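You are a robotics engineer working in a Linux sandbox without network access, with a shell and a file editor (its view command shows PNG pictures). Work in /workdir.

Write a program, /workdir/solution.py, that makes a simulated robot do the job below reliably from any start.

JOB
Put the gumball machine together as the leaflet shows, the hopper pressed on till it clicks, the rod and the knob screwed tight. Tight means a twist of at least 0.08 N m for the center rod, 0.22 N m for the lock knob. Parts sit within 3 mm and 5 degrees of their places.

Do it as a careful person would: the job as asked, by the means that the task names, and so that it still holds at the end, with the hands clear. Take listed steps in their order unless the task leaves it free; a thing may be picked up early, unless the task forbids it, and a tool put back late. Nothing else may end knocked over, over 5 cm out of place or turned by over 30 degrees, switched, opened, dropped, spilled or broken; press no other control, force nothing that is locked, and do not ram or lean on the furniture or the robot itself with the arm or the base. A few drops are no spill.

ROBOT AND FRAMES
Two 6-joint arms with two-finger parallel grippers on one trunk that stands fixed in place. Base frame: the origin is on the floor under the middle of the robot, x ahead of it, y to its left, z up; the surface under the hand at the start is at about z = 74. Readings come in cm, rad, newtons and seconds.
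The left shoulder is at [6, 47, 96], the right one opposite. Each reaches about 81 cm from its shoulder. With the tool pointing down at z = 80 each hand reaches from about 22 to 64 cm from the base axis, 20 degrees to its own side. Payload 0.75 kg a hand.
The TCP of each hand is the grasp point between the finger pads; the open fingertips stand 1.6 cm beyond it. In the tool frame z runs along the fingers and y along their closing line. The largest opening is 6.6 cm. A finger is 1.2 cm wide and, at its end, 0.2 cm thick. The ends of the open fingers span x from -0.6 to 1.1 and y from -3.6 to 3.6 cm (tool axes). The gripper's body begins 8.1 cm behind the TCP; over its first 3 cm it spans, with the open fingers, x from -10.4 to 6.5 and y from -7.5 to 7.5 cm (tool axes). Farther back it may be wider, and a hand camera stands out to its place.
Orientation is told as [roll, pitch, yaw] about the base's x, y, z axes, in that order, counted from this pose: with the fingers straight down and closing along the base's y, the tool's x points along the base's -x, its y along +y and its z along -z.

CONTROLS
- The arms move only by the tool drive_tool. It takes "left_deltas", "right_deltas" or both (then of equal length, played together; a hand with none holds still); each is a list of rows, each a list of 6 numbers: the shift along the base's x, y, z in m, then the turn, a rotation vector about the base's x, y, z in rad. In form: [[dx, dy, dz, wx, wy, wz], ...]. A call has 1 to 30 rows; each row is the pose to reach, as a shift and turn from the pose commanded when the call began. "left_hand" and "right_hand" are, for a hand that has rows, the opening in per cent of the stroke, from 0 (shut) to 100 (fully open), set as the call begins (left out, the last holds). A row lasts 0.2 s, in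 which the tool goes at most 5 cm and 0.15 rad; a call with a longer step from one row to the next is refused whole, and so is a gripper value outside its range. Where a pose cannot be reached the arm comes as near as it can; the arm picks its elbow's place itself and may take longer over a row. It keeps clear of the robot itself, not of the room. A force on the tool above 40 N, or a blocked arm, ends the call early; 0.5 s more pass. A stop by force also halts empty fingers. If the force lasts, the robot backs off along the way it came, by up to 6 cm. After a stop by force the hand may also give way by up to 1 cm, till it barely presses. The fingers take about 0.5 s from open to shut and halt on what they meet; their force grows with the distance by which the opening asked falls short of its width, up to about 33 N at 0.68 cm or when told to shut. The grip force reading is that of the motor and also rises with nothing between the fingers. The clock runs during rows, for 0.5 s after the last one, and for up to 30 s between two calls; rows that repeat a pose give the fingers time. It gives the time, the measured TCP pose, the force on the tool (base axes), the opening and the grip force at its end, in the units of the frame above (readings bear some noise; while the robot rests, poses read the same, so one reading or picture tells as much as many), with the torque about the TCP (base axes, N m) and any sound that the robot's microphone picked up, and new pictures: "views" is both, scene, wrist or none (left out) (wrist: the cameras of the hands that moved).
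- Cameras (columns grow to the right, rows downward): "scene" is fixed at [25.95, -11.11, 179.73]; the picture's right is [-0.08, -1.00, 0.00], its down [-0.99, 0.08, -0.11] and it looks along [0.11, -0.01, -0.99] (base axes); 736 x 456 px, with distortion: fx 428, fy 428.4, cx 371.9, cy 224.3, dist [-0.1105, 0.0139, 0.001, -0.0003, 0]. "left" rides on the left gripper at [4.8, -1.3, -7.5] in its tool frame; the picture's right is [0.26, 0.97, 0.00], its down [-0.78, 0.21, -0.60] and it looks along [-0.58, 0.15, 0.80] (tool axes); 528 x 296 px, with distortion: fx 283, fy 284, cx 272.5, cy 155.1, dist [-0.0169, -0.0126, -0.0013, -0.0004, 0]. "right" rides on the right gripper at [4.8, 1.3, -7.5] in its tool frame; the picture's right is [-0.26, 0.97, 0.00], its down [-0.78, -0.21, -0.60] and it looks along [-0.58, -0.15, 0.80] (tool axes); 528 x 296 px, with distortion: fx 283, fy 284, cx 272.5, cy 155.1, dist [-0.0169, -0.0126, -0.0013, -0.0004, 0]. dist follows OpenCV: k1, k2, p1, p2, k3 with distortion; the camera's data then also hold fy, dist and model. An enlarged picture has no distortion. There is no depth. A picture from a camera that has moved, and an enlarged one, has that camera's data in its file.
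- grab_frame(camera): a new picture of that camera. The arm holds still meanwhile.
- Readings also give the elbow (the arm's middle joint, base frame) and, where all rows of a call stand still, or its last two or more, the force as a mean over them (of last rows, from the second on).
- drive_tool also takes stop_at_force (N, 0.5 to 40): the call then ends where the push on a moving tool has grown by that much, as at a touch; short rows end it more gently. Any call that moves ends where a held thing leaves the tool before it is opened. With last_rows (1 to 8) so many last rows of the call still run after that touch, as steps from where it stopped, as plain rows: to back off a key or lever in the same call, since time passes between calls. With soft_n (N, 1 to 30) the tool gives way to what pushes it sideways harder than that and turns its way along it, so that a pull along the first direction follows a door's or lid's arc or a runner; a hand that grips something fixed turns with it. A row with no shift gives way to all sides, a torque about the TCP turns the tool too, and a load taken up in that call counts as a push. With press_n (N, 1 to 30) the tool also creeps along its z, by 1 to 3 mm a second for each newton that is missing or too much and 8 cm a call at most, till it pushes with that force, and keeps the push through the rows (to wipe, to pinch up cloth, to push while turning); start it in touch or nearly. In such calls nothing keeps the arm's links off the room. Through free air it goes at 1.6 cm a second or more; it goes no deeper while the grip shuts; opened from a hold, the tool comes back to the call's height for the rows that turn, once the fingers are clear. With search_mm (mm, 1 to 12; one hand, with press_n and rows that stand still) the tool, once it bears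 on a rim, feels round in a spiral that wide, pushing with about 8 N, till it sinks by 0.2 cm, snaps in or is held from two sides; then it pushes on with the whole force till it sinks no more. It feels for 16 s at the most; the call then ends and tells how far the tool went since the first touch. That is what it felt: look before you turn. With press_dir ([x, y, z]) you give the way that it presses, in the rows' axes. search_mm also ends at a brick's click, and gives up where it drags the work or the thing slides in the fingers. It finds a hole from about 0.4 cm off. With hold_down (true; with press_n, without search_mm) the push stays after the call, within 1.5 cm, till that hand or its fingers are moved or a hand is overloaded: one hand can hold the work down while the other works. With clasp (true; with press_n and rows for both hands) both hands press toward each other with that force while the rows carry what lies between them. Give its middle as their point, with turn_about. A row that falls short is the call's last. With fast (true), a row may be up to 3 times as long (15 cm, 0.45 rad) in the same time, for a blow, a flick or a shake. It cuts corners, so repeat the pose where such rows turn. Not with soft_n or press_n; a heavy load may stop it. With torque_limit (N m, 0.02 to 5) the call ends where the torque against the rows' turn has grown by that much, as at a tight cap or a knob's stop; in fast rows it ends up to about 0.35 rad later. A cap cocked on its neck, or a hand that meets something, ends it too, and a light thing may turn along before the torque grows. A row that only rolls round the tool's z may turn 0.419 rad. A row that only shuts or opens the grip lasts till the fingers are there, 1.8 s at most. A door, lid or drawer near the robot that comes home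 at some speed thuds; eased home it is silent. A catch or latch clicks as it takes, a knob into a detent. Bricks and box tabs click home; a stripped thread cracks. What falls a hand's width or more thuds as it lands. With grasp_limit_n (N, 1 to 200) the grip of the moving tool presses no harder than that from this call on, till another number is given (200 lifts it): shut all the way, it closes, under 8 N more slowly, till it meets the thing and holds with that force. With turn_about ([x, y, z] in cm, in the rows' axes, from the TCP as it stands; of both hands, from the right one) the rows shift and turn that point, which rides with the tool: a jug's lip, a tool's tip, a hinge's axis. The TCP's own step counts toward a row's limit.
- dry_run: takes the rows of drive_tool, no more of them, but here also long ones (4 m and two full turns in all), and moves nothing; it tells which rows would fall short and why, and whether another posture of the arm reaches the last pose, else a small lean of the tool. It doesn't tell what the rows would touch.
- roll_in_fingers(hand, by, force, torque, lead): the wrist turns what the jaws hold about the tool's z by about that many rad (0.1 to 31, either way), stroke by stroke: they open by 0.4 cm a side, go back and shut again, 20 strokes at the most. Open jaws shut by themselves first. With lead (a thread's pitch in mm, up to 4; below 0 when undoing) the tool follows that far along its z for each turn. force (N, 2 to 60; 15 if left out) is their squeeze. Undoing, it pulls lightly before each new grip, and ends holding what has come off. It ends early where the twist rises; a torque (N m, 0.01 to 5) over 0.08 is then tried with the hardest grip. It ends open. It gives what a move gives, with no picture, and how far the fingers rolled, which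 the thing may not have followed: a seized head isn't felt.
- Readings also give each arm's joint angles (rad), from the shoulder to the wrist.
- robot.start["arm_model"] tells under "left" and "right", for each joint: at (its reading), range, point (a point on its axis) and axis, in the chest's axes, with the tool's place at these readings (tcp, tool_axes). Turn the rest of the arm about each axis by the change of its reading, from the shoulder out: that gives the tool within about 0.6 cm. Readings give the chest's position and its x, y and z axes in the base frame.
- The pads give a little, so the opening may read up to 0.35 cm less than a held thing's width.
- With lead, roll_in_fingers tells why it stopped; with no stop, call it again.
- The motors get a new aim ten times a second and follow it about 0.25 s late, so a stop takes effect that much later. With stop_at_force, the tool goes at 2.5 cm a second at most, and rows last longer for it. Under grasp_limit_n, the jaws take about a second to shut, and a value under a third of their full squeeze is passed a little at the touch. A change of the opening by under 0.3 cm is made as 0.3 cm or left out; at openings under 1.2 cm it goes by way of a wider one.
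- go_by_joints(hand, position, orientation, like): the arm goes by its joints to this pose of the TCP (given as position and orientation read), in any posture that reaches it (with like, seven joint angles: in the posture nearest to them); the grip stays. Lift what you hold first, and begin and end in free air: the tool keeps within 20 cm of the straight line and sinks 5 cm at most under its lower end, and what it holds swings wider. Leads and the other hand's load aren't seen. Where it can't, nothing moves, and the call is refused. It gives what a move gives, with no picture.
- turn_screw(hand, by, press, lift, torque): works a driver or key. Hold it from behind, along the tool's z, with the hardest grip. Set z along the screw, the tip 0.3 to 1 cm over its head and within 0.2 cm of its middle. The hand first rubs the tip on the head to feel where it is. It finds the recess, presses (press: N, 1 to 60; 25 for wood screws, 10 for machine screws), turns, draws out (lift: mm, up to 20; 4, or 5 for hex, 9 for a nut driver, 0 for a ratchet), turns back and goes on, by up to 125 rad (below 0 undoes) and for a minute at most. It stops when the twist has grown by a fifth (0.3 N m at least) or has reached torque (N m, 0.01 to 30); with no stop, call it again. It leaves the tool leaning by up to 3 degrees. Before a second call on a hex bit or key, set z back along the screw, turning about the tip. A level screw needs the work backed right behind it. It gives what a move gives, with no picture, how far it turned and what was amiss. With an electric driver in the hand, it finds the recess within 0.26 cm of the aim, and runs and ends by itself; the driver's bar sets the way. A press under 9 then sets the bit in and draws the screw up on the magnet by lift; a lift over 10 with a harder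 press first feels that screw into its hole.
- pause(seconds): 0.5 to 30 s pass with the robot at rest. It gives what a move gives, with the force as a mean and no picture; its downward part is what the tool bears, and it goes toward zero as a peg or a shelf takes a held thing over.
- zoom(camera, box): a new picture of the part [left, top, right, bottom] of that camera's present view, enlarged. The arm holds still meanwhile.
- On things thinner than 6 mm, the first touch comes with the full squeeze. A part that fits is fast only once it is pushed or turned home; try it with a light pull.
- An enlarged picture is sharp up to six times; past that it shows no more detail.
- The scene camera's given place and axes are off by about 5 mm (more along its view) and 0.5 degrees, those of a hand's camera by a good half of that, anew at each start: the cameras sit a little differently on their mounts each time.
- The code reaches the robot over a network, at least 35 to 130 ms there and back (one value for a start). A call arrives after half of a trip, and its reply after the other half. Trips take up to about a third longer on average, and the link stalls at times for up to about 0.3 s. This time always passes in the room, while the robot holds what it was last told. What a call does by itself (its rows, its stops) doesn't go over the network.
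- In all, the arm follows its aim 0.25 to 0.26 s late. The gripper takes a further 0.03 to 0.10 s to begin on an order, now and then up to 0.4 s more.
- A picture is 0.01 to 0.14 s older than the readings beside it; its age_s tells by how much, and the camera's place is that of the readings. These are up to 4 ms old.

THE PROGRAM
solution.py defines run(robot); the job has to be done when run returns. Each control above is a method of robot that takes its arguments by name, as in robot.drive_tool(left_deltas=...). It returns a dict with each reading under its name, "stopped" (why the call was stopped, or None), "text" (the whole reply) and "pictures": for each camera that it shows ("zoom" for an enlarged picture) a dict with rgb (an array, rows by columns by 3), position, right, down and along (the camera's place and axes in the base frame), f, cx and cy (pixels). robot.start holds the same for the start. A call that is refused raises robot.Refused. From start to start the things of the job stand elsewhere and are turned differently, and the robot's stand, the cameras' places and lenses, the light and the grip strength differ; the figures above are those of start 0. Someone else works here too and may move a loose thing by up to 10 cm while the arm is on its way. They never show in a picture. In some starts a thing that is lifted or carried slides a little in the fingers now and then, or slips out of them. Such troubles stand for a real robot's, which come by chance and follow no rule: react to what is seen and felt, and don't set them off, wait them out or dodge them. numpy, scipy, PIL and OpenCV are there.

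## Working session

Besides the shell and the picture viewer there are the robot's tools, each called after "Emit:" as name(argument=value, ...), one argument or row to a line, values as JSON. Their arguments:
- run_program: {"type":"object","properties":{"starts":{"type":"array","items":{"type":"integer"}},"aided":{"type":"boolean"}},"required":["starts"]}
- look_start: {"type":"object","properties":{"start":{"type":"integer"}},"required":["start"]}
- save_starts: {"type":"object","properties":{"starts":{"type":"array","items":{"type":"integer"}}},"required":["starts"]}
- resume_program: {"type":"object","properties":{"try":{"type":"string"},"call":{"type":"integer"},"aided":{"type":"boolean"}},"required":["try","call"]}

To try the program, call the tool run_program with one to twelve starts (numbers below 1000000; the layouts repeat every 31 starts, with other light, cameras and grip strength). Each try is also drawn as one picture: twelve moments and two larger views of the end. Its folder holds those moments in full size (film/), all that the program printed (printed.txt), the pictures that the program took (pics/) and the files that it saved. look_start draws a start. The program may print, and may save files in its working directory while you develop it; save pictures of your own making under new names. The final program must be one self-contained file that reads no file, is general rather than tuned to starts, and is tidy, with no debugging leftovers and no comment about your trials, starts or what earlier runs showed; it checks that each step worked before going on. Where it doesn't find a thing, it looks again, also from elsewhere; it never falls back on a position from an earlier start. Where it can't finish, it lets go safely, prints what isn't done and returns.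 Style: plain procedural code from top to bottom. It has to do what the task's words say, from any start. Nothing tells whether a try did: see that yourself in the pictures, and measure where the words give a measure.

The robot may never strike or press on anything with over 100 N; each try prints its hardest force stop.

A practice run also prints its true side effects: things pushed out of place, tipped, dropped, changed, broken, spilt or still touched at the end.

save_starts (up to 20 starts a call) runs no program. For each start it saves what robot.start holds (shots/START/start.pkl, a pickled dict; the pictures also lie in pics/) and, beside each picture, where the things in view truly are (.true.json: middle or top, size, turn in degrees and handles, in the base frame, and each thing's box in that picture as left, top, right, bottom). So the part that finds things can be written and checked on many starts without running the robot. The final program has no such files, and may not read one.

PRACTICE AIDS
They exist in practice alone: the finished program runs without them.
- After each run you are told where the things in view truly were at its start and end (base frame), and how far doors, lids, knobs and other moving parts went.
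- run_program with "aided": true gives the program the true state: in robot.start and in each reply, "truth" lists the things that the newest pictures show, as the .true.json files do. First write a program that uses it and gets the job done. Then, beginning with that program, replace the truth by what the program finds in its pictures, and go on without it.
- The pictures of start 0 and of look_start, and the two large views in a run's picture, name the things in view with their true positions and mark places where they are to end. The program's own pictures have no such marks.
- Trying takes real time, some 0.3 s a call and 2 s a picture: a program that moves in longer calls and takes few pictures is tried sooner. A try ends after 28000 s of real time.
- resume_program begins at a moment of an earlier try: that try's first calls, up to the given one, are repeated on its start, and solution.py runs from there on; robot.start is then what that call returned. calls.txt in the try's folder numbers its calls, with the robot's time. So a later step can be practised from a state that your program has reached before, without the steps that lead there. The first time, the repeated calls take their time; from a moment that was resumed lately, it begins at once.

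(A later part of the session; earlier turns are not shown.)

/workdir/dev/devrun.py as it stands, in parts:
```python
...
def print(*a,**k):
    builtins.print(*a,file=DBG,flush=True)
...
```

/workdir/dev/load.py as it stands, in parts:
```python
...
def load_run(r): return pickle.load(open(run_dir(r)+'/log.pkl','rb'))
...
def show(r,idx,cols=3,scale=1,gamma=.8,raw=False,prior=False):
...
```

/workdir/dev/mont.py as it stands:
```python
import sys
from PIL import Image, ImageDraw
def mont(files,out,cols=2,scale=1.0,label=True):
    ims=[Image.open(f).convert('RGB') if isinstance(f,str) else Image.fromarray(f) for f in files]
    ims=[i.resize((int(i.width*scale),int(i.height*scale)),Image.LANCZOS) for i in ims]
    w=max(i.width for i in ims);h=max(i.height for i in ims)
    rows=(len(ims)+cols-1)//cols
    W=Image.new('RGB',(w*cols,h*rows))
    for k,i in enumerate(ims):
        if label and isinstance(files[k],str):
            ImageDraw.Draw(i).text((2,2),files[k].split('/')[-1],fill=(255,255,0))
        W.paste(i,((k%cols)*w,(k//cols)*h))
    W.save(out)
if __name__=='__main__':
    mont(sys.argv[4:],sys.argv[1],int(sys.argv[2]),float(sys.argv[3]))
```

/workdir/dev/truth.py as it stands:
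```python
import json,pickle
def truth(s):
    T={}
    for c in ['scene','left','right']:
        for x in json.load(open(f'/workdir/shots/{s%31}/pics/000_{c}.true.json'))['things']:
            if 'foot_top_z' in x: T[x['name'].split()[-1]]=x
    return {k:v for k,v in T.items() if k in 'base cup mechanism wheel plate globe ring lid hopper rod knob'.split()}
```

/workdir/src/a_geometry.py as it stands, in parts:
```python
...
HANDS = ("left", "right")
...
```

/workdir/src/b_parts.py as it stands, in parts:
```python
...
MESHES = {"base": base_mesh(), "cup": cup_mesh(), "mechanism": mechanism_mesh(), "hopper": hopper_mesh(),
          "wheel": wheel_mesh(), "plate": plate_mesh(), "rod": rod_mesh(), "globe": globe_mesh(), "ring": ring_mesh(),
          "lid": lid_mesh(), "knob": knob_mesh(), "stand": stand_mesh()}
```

```bash
cd /workdir && grep -v "^   obs" runs/013*/dbg.txt | cut -c1-250
```

```text
===== cup
   pick miss [ 0.7 -1.4 -2.1 -0.4  0.1  0.2]
   width 4.68
   TRUE cup [35.7, -7.1, 79.5] -178.0 tilt 0 [77.6, 81.4] | est [35.94 -7.23 79.65] -177.9 tilt 1.3
 hover [ 1.7 -0.3 59.6  0.3  0.8 -0.4] true rel [0.09 0.6 ] foot 10.1 yaw 0 tilt 1 base [46.7, -16.3] -91.0
 settled False [-0.1 -1.1  8.3 -0.3  0.2  0.1] [ 0.1 -1.1  7.9 -0.2  0.4  0.2] true rel [-0.01  0.6 ] foot 5.0 yaw 1 tilt 1 base [46.7, -16.3] -91.0
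 settled True [ 0.2  0.3  8.7 -0.1  0.3  0. ] [ 0.7  0.6  8.4 -0.   0.2 -0. ] true rel [-0.01  0.7 ] foot 5.0 yaw 0 tilt 1 base [46.7, -16.3] -91.0
 lowered to 0.050000000000000044 [ 1.2 -0.3  1.4 -0.2 -0.3 -0.4] [ 1.8  0.2  0.6 -0.2 -0.5 -0.9] true rel [0.09 0.7 ] foot 4.3 yaw 0 tilt 2 base [46.7, -16.3] -91.0 [0.0, 0.9, 1.6]
cup released [ 1.6 -0.4 -1.2  0.1 -0.4 -0.5] true rel [0.09 0.6 ] foot 4.2 yaw 0 tilt 0 base [46.8, -16.3] -91.0
===== mechanism
relay mechanism left [30.  -2.5 74. ] 0
   pick miss [-1.2 -0.8  0.5 -0.1  0.1 -0.3]
   width 2.3
   TRUE mechanism [29.6, -2.8, 76.2] -64.0 tilt 0 [74.0, 78.5] | est [30.09 -2.51 76.35] -64.0 tilt 0.0
   pick miss [ 0.4 -2.1 -1.7 -0.5  0.1 -0.1]
   width 2.3
   TRUE mechanism [29.7, -2.8, 79.6] -65.0 tilt 1 [77.3, 81.9] | est [30.37 -2.96 79.94] -65.5 tilt 0.1
 hover [ 1.   0.3 66.1  0.4 -0.8  0.6] true rel [-0.11 -5.3 ] foot 10.9 yaw 1 tilt 1 base [46.8, -16.3] -91.0
 settled True [-0.3  0.3 49.4  0.2  0.1  0.3] [ 0.5  0.2 49.6  0.3 -0.3  0.5] true rel [-0.11 -5.2 ] foot 9.3 yaw 0 tilt 1 base [46.8, -16.3] -91.0
 settled True [-0.2  0.5 48.9 -0.   0.3 -0.1] [ 0.3  1.  48.9  0.2  0.1  0.1] true rel [-0.11 -5.1 ] foot 9.2 yaw 0 tilt 1 base [46.8, -16.3] -91.0
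 lowered to 4.0 [ 0.1  0.6 40.2 -0.   0.   0.3] [ 1.   0.5 39.9 -0.2 -0.2  0.4] true rel [-0.01 -5.2 ] foot 8.4 yaw 0 tilt 0 base [46.8, -16.3] -91.0 [-0.3, 0.2, 0.7]
 lowered to -0.3 [0.6 0.4 0.5 0.3 0.3 0.5] [ 0.6 -0.2  0.3  0.  -1.   0.2] true rel [-0.01 -5.2 ] foot 4.4 yaw 1 tilt 1 base [46.8, -16.3] -91.0 [1.0, 2.4, 4.0]
mechanism released [ 0.7 -0.5 -0.  -1.2 -1.1  0.2] true rel [-0.01 -5.2 ] foot 4.4 yaw 0 tilt 0 base [46.8, -16.3] -91.0
===== hopper
relay hopper left [31.25  0.   74.  ] 0
   pick miss [-1.6  0.2  2.  -0.1  0.2  0.2]
   width 0.94
   TRUE hopper [31.0, -0.4, 76.5] 148.0 tilt 0 [74.0, 79.0] | est [31.3  -0.31 76.53] 148.3 tilt 0.0
   pick miss [ 1.3 -0.3  1.7  0.3 -0.2  0.2]
   width 0.91
   TRUE hopper [31.1, -0.5, 79.6] 148.0 tilt 1 [77.0, 82.2] | est [31.51 -0.64 79.72] 147.9 tilt 0.9
 hover [-1.5 -2.4 34.6  0.1 -0.2  0.2] true rel [-0.2 -0.2] foot 11.6 yaw -180 tilt 1 base [46.8, -16.3] -91.0
 settled True [-0.2  0.   9.2 -0.1  0.1 -0.1] [-0.5 -0.5  8.9 -0.1 -0.2 -0. ] true rel [0. 0.] foot 9.1 yaw -180 tilt 1 base [46.8, -16.3] -91.0
 settled True [ 0.1 -0.6 10.9 -0.  -0.  -0.1] [-0.1 -0.9 10.9  0.1 -0.2 -0. ] true rel [0. 0.] foot 9.3 yaw -180 tilt 1 base [46.8, -16.3] -91.0
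 lowered to 0.15000000000000002 [-0.8  0.2  3.1  0.2  0.  -0. ] [-1.3 -0.   2.9 -0.4 -0.3 -0.4] true rel [0. 0.] foot 8.6 yaw -180 tilt 0 base [46.8, -16.3] -91.0 [0.5, 1.7, 8.4]
 lowered to -1 [-1.8  1.3  1.6  0.8  0.6  0.3] [-1.6  0.1  2.8 -0.5 -0.2 -0.3] true rel [-0.1  0.1] foot 8.6 yaw -180 tilt 0 base [46.8, -16.3] -91.0 [-2.7, -1.2, 18.8]
 lowered to -2 [-2.9  3.3 -2.3  1.   0.8  0.3] [-3.6  2.1 -1.1  0.5  1.4  0.2] true rel [-0.1  0.1] foot 8.6 yaw -180 tilt 0 base [46.8, -16.3] -91.0 [-4.6, -2.9, 21.8]
   #182 drive_tool: heard: snap
 lowered to -3 [-3.2  2.2 -2.3  1.3  1.2 -0.1] [-3.   1.8 -1.6  1.2  2.5 -0. ] true rel [0. 0.] foot 8.5 yaw -180 tilt 0 base [46.8, -16.3] -91.0 [-13.4, -7.2, 35.1]
 lowered to 0 [-1.9  0.6 -1.4 -0.   0.2 -0.5] [-1.3 -0.5  1.3 -0.9 -2.4 -1.3] true rel [0. 0.] foot 8.5 yaw -180 tilt 0 base [46.8, -16.3] -91.0 [0.9, -1.8, -7.5]
hopper released [-1.2 -0.7  2.2 -0.5 -0.2 -0.4] true rel [0. 0.] foot 8.5 yaw -180 tilt 0 base [46.8, -16.3] -91.0
===== wheel
relay wheel right [31.25 -1.25 74.  ] 36
   pick miss [-0.7 -0.6  4.8  0.3 -0.6  0.1]
   width 2.12
   TRUE wheel [31.0, -0.9, 75.2] -22.0 tilt 0 [74.0, 76.5] | est [31.45 -0.99 75.26] -22.0 tilt 0.0
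   pick miss [ 1.7 -0.5 -1.  -0.1  0.  -0.4]
   width 2.11
   TRUE wheel [31.2, -1.0, 78.7] -23.0 tilt 0 [77.4, 80.0] | est [31.52 -1.21 78.8 ] -23.2 tilt 0.3
 hover [ 1.9  2.4 64.1  0.8  0.  -0.1] true rel [0.19 0.3 ] foot 15.7 yaw 0 tilt 1 base [46.8, -16.3] -91.0
 settled True [-0.3  0.4 43.8  0.3  0.3 -0.2] [-0.4 -0.1 43.8  0.3  0.  -0.2] true rel [0. 0.] foot 13.7 yaw 0 tilt 1 base [46.8, -16.3] -91.0
 settled False [-1.1  0.6 42.3  0.2  0.2 -0. ] [-1.   0.4 41.   0.1 -0.1 -0.1] true rel [-0.   0.1] foot 13.4 yaw -1 tilt 0 base [46.8, -16.3] -91.0
 lowered to 3.45 [ 0.5 -0.7 34.2 -0.1 -0.3 -0.2] [ 0.5 -1.  34.  -0.1 -0.5 -0.4] true rel [ 0.1 -0.1] foot 12.7 yaw -1 tilt 0 base [46.8, -16.3] -91.0 [0.8, 0.4, 1.5]
 lowered to -0.3 [-0.6 -0.1  2.7  0.4 -0.1  0.3] [-0.7 -0.9  2.9 -0.2 -0.3 -0.5] true rel [0. 0.] foot 9.6 yaw -1 tilt 0 base [46.8, -16.3] -91.0 [-0.5, 0.7, 12.8]
wheel released [-1.6 -1.   2.7  0.2 -0.5 -0.4] true rel [-0.1 -0. ] foot 9.6 yaw 0 tilt 0 base [46.8, -16.3] -91.0
===== plate
relay plate left [30.   -1.25 74.  ] 10
   pick miss [-2.4 -1.2 -1.  -0.   0.3 -0. ]
   width 3.28
   TRUE plate [30.4, -1.5, 74.8] -5.0 tilt 0 [74.0, 75.6] | est [30.11 -1.5  74.82] -3.5 tilt 0.0
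   pick miss [0.2 0.2 0.7 0.1 0.1 0.2]
   width 3.2
   TRUE plate [30.6, -1.6, 78.4] -5.0 tilt 0 [77.5, 79.2] | est [30.89 -1.55 78.44] -3.3 tilt 0.4
 hover [-0.5  1.3 47.5  0.6 -0.1 -0.3] true rel [ 0.  -0.1] foot 14.9 yaw -2 tilt 1 base [46.8, -16.3] -91.0
 settled False [-0.9  0.2 20.1  0.   0.1 -0. ] [-1.2 -0.3 19.9 -0.  -0.3 -0. ] true rel [ 0.  -0.2] foot 12.2 yaw -2 tilt 0 base [46.8, -16.3] -91.0
 settled True [ 0.3 -0.1 20.3 -0.1  0.   0.1] [ 0.5 -0.5 20.1 -0.1 -0.2  0.1] true rel [ 0.11 -0.3 ] foot 12.2 yaw -2 tilt 0 base [46.8, -16.3] -91.0
 lowered to 1.15 [-0.1  0.1 11.5 -0.1 -0.1  0.1] [ 0.  -0.1 11.6 -0.3 -0.2  0.3] true rel [ 0.1 -0.2] foot 11.3 yaw -2 tilt 0 base [46.8, -16.3] -91.0 [0.3, 1.3, 0.8]
 lowered to -0.3 [-0.9  1.3  3.2  0.4  0.3 -0.2] [-0.6  1.1  3.3 -0.3 -0.5  0.2] true rel [ 0.  -0.1] foot 10.5 yaw -2 tilt 0 base [46.8, -16.3] -91.0 [-1.3, -0.9, 10.8]
plate released [-0.1  0.5  3.1 -0.1 -0.4  0.8] true rel [ 0.1 -0.2] foot 10.5 yaw -1 tilt 0 base [46.8, -16.3] -91.0
cpu 20 calls 318
```

```bash
cd /workdir && ls src dev | head -60 && tail -3 runs/013*/calls.txt
```

```text
dev:
P.json
an3.py
an3b.py
an3c.py
an4.py
an4b.py
an5.py
cal.py
colstat.py
devrun.py
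ds.py
e1.py
e2.py
e3.py
e4.py
e5.py
e6.py
fingfit.py
fingfit2.py
fingfit3.py
kin.py
lib0.py
load.py
mk.sh
mont.py
plot.py
shapefit.py
shapes.py
t1.py
t2.py
truth.py
vis.py
x1.py
x2.py
x3.py

src:
a_geometry.py
b_parts.py
c_pictures.py
d_filter.py
e_moving.py
f_handling.py
g_fitting.py
316 473.8 s drive_tool
317 473.9 s zoom
318 474.2 s zoom
```

```bash
cd /workdir && cat > /tmp/t.py <<'EOF'
exec(open('/workdir/dev/load.py').read())
O=load_run('013')['obs']
L=[i for i,o in enumerate(O) if o['view']['camera']=='left' and o['parent'].get(o['name'])=='right']
pick_=[[i for i in L if O[i]['name']==n][k] for n,k in (('cup',0),('mechanism',2),('hopper',0),('hopper',6),('wheel',2),('plate',2))]
print(pick_); show(O,pick_)
for n in MESHES:
    for c in HANDS:
        m=[o['fit']['merit'] for o in O if o['name']==n and o['view']['camera']==c and o['fit']]
        if m: print(n,c,len(m),np.percentile(m,[0,25,50]).round(2),end=' | ')
EOF
python3 /tmp/t.py
```

```text
[12, 55, 87, 126, 176, 244]
base left 33 [0.56 0.59 0.6 ] | base right 9 [0.46 0.62 0.65] | cup left 12 [0.27 0.31 0.33] | cup right 14 [0.3  0.39 0.41] | mechanism left 19 [0.59 0.65 0.66] | mechanism right 11 [0.52 0.54 0.55] | hopper left 27 [0.31 0.61 0.63] | hopper right 22 [0.37 0.56 0.59] | wheel left 9 [0.34 0.37 0.6 ] | wheel right 21 [0.25 0.54 0.65] | plate left 12 [0.44 0.53 0.57] | plate right 11 [0.48 0.53 0.54] | 
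```

View /tmp/a.png

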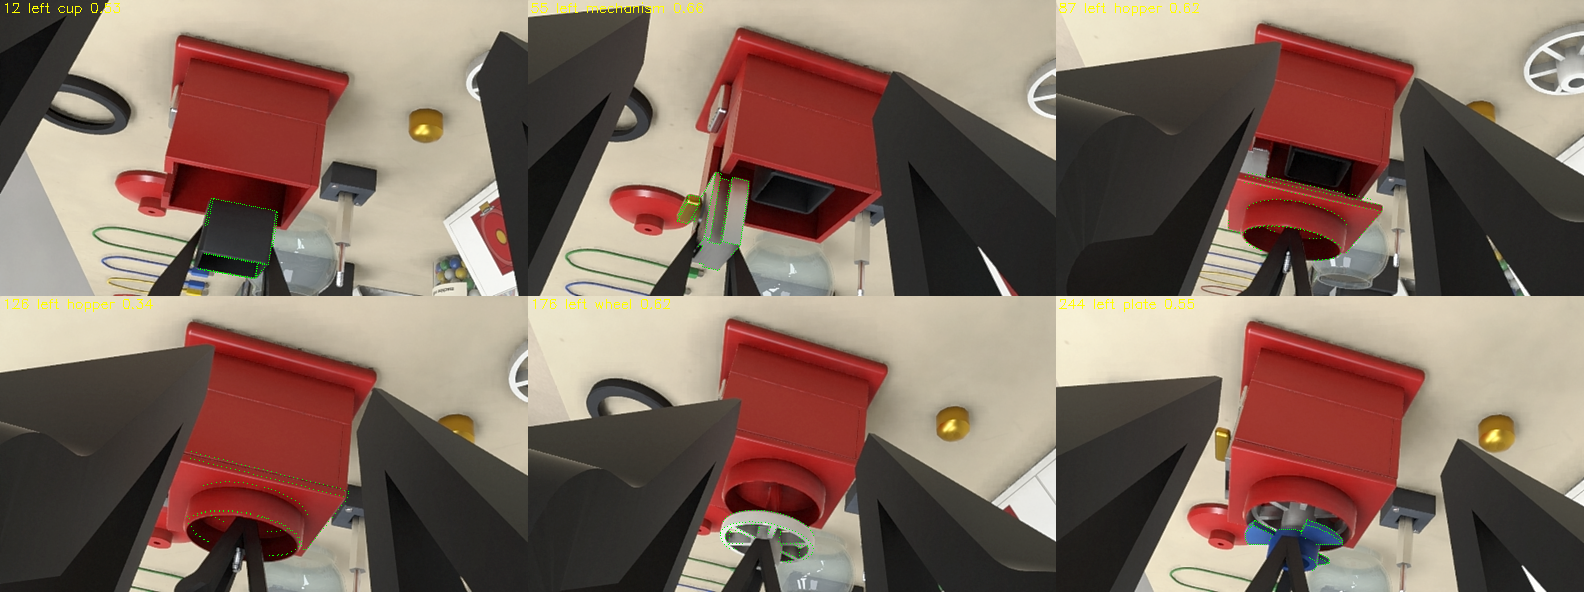

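```bash
cd /workdir && ls && wc -l src/*.py dev/*.py && cat src/a_geometry.py src/b_parts.py
```

```text
dev
pics
runs
shots
solution.py
src
start0
   169 src/a_geometry.py
    87 src/b_parts.py
   224 src/c_pictures.py
   184 src/d_filter.py
   197 src/e_moving.py
   183 src/f_handling.py
    56 src/g_fitting.py
    15 dev/an3.py
    18 dev/an3b.py
    26 dev/an3c.py
    10 dev/an4.py
    12 dev/an4b.py
    10 dev/an5.py
    69 dev/cal.py
    20 dev/colstat.py
    48 dev/devrun.py
     6 dev/ds.py
    25 dev/e1.py
    23 dev/e2.py
    26 dev/e3.py
    15 dev/e4.py
    27 dev/e5.py
    12 dev/e6.py
    23 dev/fingfit.py
    37 dev/fingfit2.py
    47 dev/fingfit3.py
    36 dev/kin.py
    60 dev/lib0.py
    42 dev/load.py
    15 dev/mont.py
    11 dev/plot.py
    53 dev/shapefit.py
    57 dev/shapes.py
    26 dev/t1.py
    12 dev/t2.py
     7 dev/truth.py
   228 dev/vis.py
    15 dev/x1.py
    22 dev/x2.py
    50 dev/x3.py
  2203 total
"""Puts the gumball machine together.

Every part has a small 3-D model. The edges of these models are matched in the pictures, and one Kalman filter
keeps the places of the parts, the hands and the cameras. Lengths are in cm, angles in rad.
"""
import cv2
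import numpy as np
from scipy.spatial import ConvexHull
from scipy.spatial.transform import Rotation

HANDS = ("left", "right")
TABLE_Z = 74.0
UP = np.array([0.0, 0.0, 1.0])
PLAIN, RED, BLACK, STEEL, GOLD, WHITE, BLUE, GLASS, FINGER = range(9)


# ---------------------------------------------------------------- poses (4 x 4 matrices)

def turn(vector):
    return cv2.Rodrigues(np.array(vector, float))[0]


def turn_vector(rot):
    return Rotation.from_matrix(rot).as_rotvec()


def pose(place=(0, 0, 0), rot=None, yaw=0.0):
    out = np.eye(4)
    out[:3, :3] = turn([0, 0, yaw]) if rot is None else rot
    out[:3, 3] = place
    return out


def inverse(t):
    return pose(-t[:3, :3].T @ t[:3, 3], t[:3, :3].T)


def apply(t, points):
    return np.asarray(points, float) @ t[:3, :3].T + t[:3, 3]


def twist(step, pivot=np.zeros(3)):
    """The motion that turns by step[3:] about the pivot and then shifts by step[:3]."""
    rot = turn(step[3:])
    return pose(pivot - rot @ pivot + step[:3], rot)


def difference(a, b):
    """The shift and the turn that lead from pose b to pose a."""
    return np.r_[a[:3, 3] - b[:3, 3], turn_vector(a[:3, :3] @ b[:3, :3].T)]


def yaw_of(t):
    return float(np.arctan2(t[1, 0] - t[0, 1], t[0, 0] + t[1, 1]))


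def tilt_of(t):
    return float(np.arccos(np.clip(t[2, 2], -1, 1)))


def wrap(angle, period=2 * np.pi):
    return (angle + period / 2) % period - period / 2


def length(vector):
    return float(np.linalg.norm(vector))


def ramp(value, zero, one):
    return np.clip((value - zero) / (one - zero), 0, 1)


# ---------------------------------------------------------------- the arms

SHOULDER = {"left": np.array([6.0, 47.0, 96.0]), "right": np.array([6.0, -47.0, 96.0])}
LINKS = np.array([[0, 0, 0], [6, 0, 30], [0, 0, 30], [0, 0, 0], [0, 0, 0], [0, 0, 20.0]])
AXES = np.array([[0, 0, 1], [0, 1, 0], [0, 1, 0], [0, 0, 1], [0, 1, 0], [0, 0, 1.0]])
DOWN = np.diag([-1.0, 1, -1])


def forward(hand, joints):
    """The tool's pose at these joint angles, and how it shifts and turns with each of them."""
    rot, place, axes, places = np.eye(3), SHOULDER[hand], [], []
    for angle, axis, link in zip(joints, AXES, LINKS):
        axes.append(rot @ axis)
        places.append(place)
        rot = rot @ turn(axis * angle)
        place = place + rot @ link
    return pose(place, rot), np.vstack([np.cross(axes, place - np.array(places)).T, np.array(axes).T])


def wrist_of(hand, tool):
    return tool[:3, 3] - LINKS[5, 2] * tool[:3, 2] - SHOULDER[hand]


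def joints_for(hand, tool):
    wrist = wrist_of(hand, tool)
    upper, fore, span = length(LINKS[1]), length(LINKS[2]), length(wrist)
    crook = np.arctan2(LINKS[1, 0], LINKS[1, 2])
    bend = np.arccos(np.clip((span ** 2 - upper ** 2 - fore ** 2) / (2 * upper * fore), -1, 1))
    heading = np.arctan2(wrist[1], wrist[0])
    pitch = np.arctan2(length(wrist[:2]), wrist[2]) - np.arctan2(fore * np.sin(bend), upper + fore * np.cos(bend))
    m = (turn([0, 0, heading]) @ turn([0, pitch + bend, 0])).T @ tool[:3, :3]
    return np.array([heading, pitch - crook, bend + crook, np.arctan2(m[1, 2], m[0, 2]),
                     np.arccos(np.clip(m[2, 2], -1, 1)), np.arctan2(m[2, 1], -m[2, 0])])


def read_pose(reply, hand):
    return pose(reply[hand + "_position"], Rotation.from_euler("xyz", reply[hand + "_orientation"]).as_matrix() @ DOWN)


# ---------------------------------------------------------------- meshes

def loft(loops, colour, closed=False):
    """A solid through counter-clockwise loops of equal length, listed bottom, outside, top."""
    loops = np.array(loops, float)
    count, n = loops.shape[:2]
    faces = [[k * n + i, k * n + (i + 1) % n, (k + 1) % count * n + (i + 1) % n, (k + 1) % count * n + i]
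             for k in range(count - (not closed)) for i in range(n)]
    if not closed:
        faces += [list(range(n - 1, -1, -1)), list(range((count - 1) * n, count * n))]
    return {"points": loops.reshape(-1, 3), "faces": faces, "colours": [colour] * len(faces)}


def lathe(profile, colour, closed=False, sides=40):
    angles = np.arange(sides) * 2 * np.pi / sides
    return loft([[(r * np.cos(a), r * np.sin(a), z) for a in angles] for r, z in profile], colour, closed)


def prism(outline, low, high, colour):
    return loft([[(x, y, z) for x, y in outline] for z in (low, high)], colour)


def rectangle(x0, x1, y0, y1, z):
    return [(x0, y0, z), (x1, y0, z), (x1, y1, z), (x0, y1, z)]


def block(x0, x1, y0, y1, low, high, colour):
    return loft([rectangle(x0, x1, y0, y1, z) for z in (low, high)], colour)


def oblong(x, y, z, cut):
    """A level rectangle of these half sizes with its corners cut."""
    return [(a, b, z) for a, b in [(x, cut - y), (x, y - cut), (x - cut, y), (cut - x, y),
                                   (-x, y - cut), (-x, cut - y), (cut - x, -y), (x - cut, -y)]]


def moved(piece, t):
    return dict(piece, points=apply(t, piece["points"]))


def mesh(*pieces):
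    """Joins pieces and lists their face normals and their edges with the two faces at each."""
    points, faces, colours = np.zeros((0, 3)), [], []
    for piece in pieces:
        faces += [np.array(face) + len(points) for face in piece["faces"]]
        points = np.vstack([points, piece["points"]])
        colours += piece["colours"]
    normals = np.array([np.cross(points[f], points[np.roll(f, -1)]).sum(0) for f in faces])
    normals /= np.linalg.norm(normals, axis=1, keepdims=True) + 1e-12
    owner = {(a, b): k for k, f in enumerate(faces) for a, b in zip(f, np.roll(f, -1))}
    edges = np.array([(a, b, k, owner[b, a]) for (a, b), k in owner.items() if a < b])
    middle = (points.min(0) + points.max(0)) / 2
    return {"points": points, "faces": faces, "normals": normals, "edges": edges, "colours": np.array(colours),
            "first": np.array([f[0] for f in faces]), "middle": middle,
            "radius": np.linalg.norm(points - middle, axis=1).max(),
            "sharp": (normals[edges[:, 2]] * normals[edges[:, 3]]).sum(1) < 0.8}


# ---------------------------------------------------------------- the parts (origin in the middle of the foot)

def base_mesh():
    out, inner, slot, floor, rail = 5.2, 4.62, 2.29, 4.19, 4.73
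    walls = [(slot, -out), (out, -out), (out, out), (-out, out), (-out, -out), (-slot, -out), (-slot, -inner),
             (-inner, -inner), (-inner, inner), (inner, inner), (inner, -inner), (slot, -inner)]
    return mesh(loft([oblong(6.4, 6.4, 0.05, 0.15), oblong(6.4, 6.4, 0.92, 0.15), oblong(6.21, 6.21, 1.11, 0.1)], RED),
                block(-out, out, -out, out, 1.11, floor, RED), prism(walls, floor, 9.0, RED),
                block(-slot, slot, -out, -inner, floor, 4.48, RED),
                block(2.75, 2.98, -1.41, 3.0, floor, rail, RED), block(-2.98, -2.75, -1.41, 3.0, floor, rail, RED),
                block(-2.05, 2.05, -2.05, -1.82, floor, rail, RED), block(-2.05, 2.05, 3.29, 3.51, floor, rail, RED),
                block(-1.5, 1.5, -5.75, -out, 1.4, 3.85, STEEL))


def cup_mesh():
    return mesh(loft([oblong(2.5, 2.4, 0, 0.15), oblong(2.5, 2.4, 3.8, 0.15), oblong(2.29, 2.19, 3.8, 0.05),
                      oblong(2.29, 2.19, 0.2, 0.05)], BLACK))


def mechanism_mesh():
    half = [(2.8, -0.74), (2.8, -0.39), (2.17, -0.39), (2.17, 0.39), (2.75, 0.39), (2.75, 1.53)]
    return mesh(prism(half + [(-x, y) for x, y in half[::-1]], 0, 4.5, STEEL),
                block(-1.67, 1.67, -2.04, -1.28, 1.47, 2.06, GOLD), block(-1.28, 1.28, -0.7, -0.48, 4.4, 4.51, BLACK))


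def hopper_mesh():
    return mesh(block(-5.2, 5.2, -5.2, 5.2, 0.64, 1.08, RED), block(-4.5, 4.5, -4.5, 4.5, 0, 0.64, RED),
                lathe([(3.62, 1.08), (3.9, 1.08), (3.9, 2.6), (3.75, 2.93), (3.62, 2.93)], RED, True),
                lathe([(0.48, 1.08), (0.48, 3.67)], RED, sides=16), lathe([(0.3, 3.67), (0.3, 5.0)], STEEL, sides=16))


def wheel_mesh():
    return mesh(lathe([(3.04, 0), (3.4, 0), (3.4, 0.89), (3.04, 0.89)], WHITE, True),
                lathe([(0.55, 0), (1.07, 0), (1.07, 2.5), (0.55, 2.5)], WHITE, True, 24),
                *[moved(block(1.0, 3.06, -0.2, 0.2, 0, 0.89, WHITE), pose(yaw=k * np.pi / 3)) for k in range(6)])


def plate_mesh():
    angles = np.linspace(0, 0.99, 6)
    blade = [(3.4 * np.cos(a), 3.4 * np.sin(a)) for a in angles] + [(1.5 * np.cos(a), 1.5 * np.sin(a)) for a in angles[::-1]]
    return mesh(lathe([(1.22, 0), (1.7, 0), (1.7, 1.6), (1.22, 1.6)], BLUE, True, 32),
                *[moved(prism(blade, 0, 0.34, BLUE), pose(yaw=k * 2 * np.pi / 3)) for k in range(3)])


def rod_mesh():
    return mesh(lathe([(0.8, 0), (0.8, 7.0)], STEEL, sides=6), lathe([(0.3, 7.0), (0.3, 11.0)], STEEL, sides=16))


def stand_mesh():
    return mesh(loft([oblong(2.6, 2.6, 0, 0.08), oblong(2.6, 2.6, 2.5, 0.08), oblong(1.04, 1.04, 2.5, 0.01),
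                      oblong(1.04, 1.04, 0.4, 0.01)], BLACK))


def globe_mesh():
    ball = [(5.95 * np.cos(a), 4.7 + 5.95 * np.sin(a)) for a in np.linspace(-0.7, 0.78, 13)]
    return mesh(lathe([(4.0, 0), (4.3, 0)] + ball + [(3.85, 9.6), (3.6, 9.6)], GLASS, True, 48))


def ring_mesh():
    return mesh(lathe([(4.0, 0), (4.4, 0), (4.4, 1.2), (3.32, 1.2), (3.32, 0.78), (4.0, 0.78)], BLACK, True, 48))


def lid_mesh():
    return mesh(lathe([(0.39, 0), (4.85, 0), (4.85, 0.25), (4.38, 0.96), (1.585, 1.79), (1.585, 3.1), (0.39, 3.1)],
                      RED, True, 48))


def knob_mesh():
    return mesh(lathe([(1.4, 0), (1.4, 1.4), (1.22, 1.75), (0.61, 2.1)], GOLD, sides=24))


def finger_mesh(opening, whole):
    """Both fingers in the tool's frame: their wedges alone, or whole."""
    sections = [(-3.3, -2.24, 1.46, 0.5, 2.33), (1.5, -0.5, 0.5, 0.0, 0.16)]
    if whole:
        sections = [(-6.2, -3.3, 2.7, 0.8, 2.9), (-5.2, -3.0, 2.8, 0.7, 2.9), (-4.0, -2.55, 2.2, 0.58, 2.6)] + sections
    spans = lambda side, near, far: sorted((side * (opening / 2 + near), side * (opening / 2 + far)))
    return mesh(*[loft([rectangle(TIP_X + x0, TIP_X + x1, *spans(side, near, far), z) for z, x0, x1, near, far in sections], FINGER)
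                  for side in (1, -1)])


TIP_X = 0.35
MESHES = {"base": base_mesh(), "cup": cup_mesh(), "mechanism": mechanism_mesh(), "hopper": hopper_mesh(),
          "wheel": wheel_mesh(), "plate": plate_mesh(), "rod": rod_mesh(), "globe": globe_mesh(), "ring": ring_mesh(),
          "lid": lid_mesh(), "knob": knob_mesh(), "stand": stand_mesh()}
```

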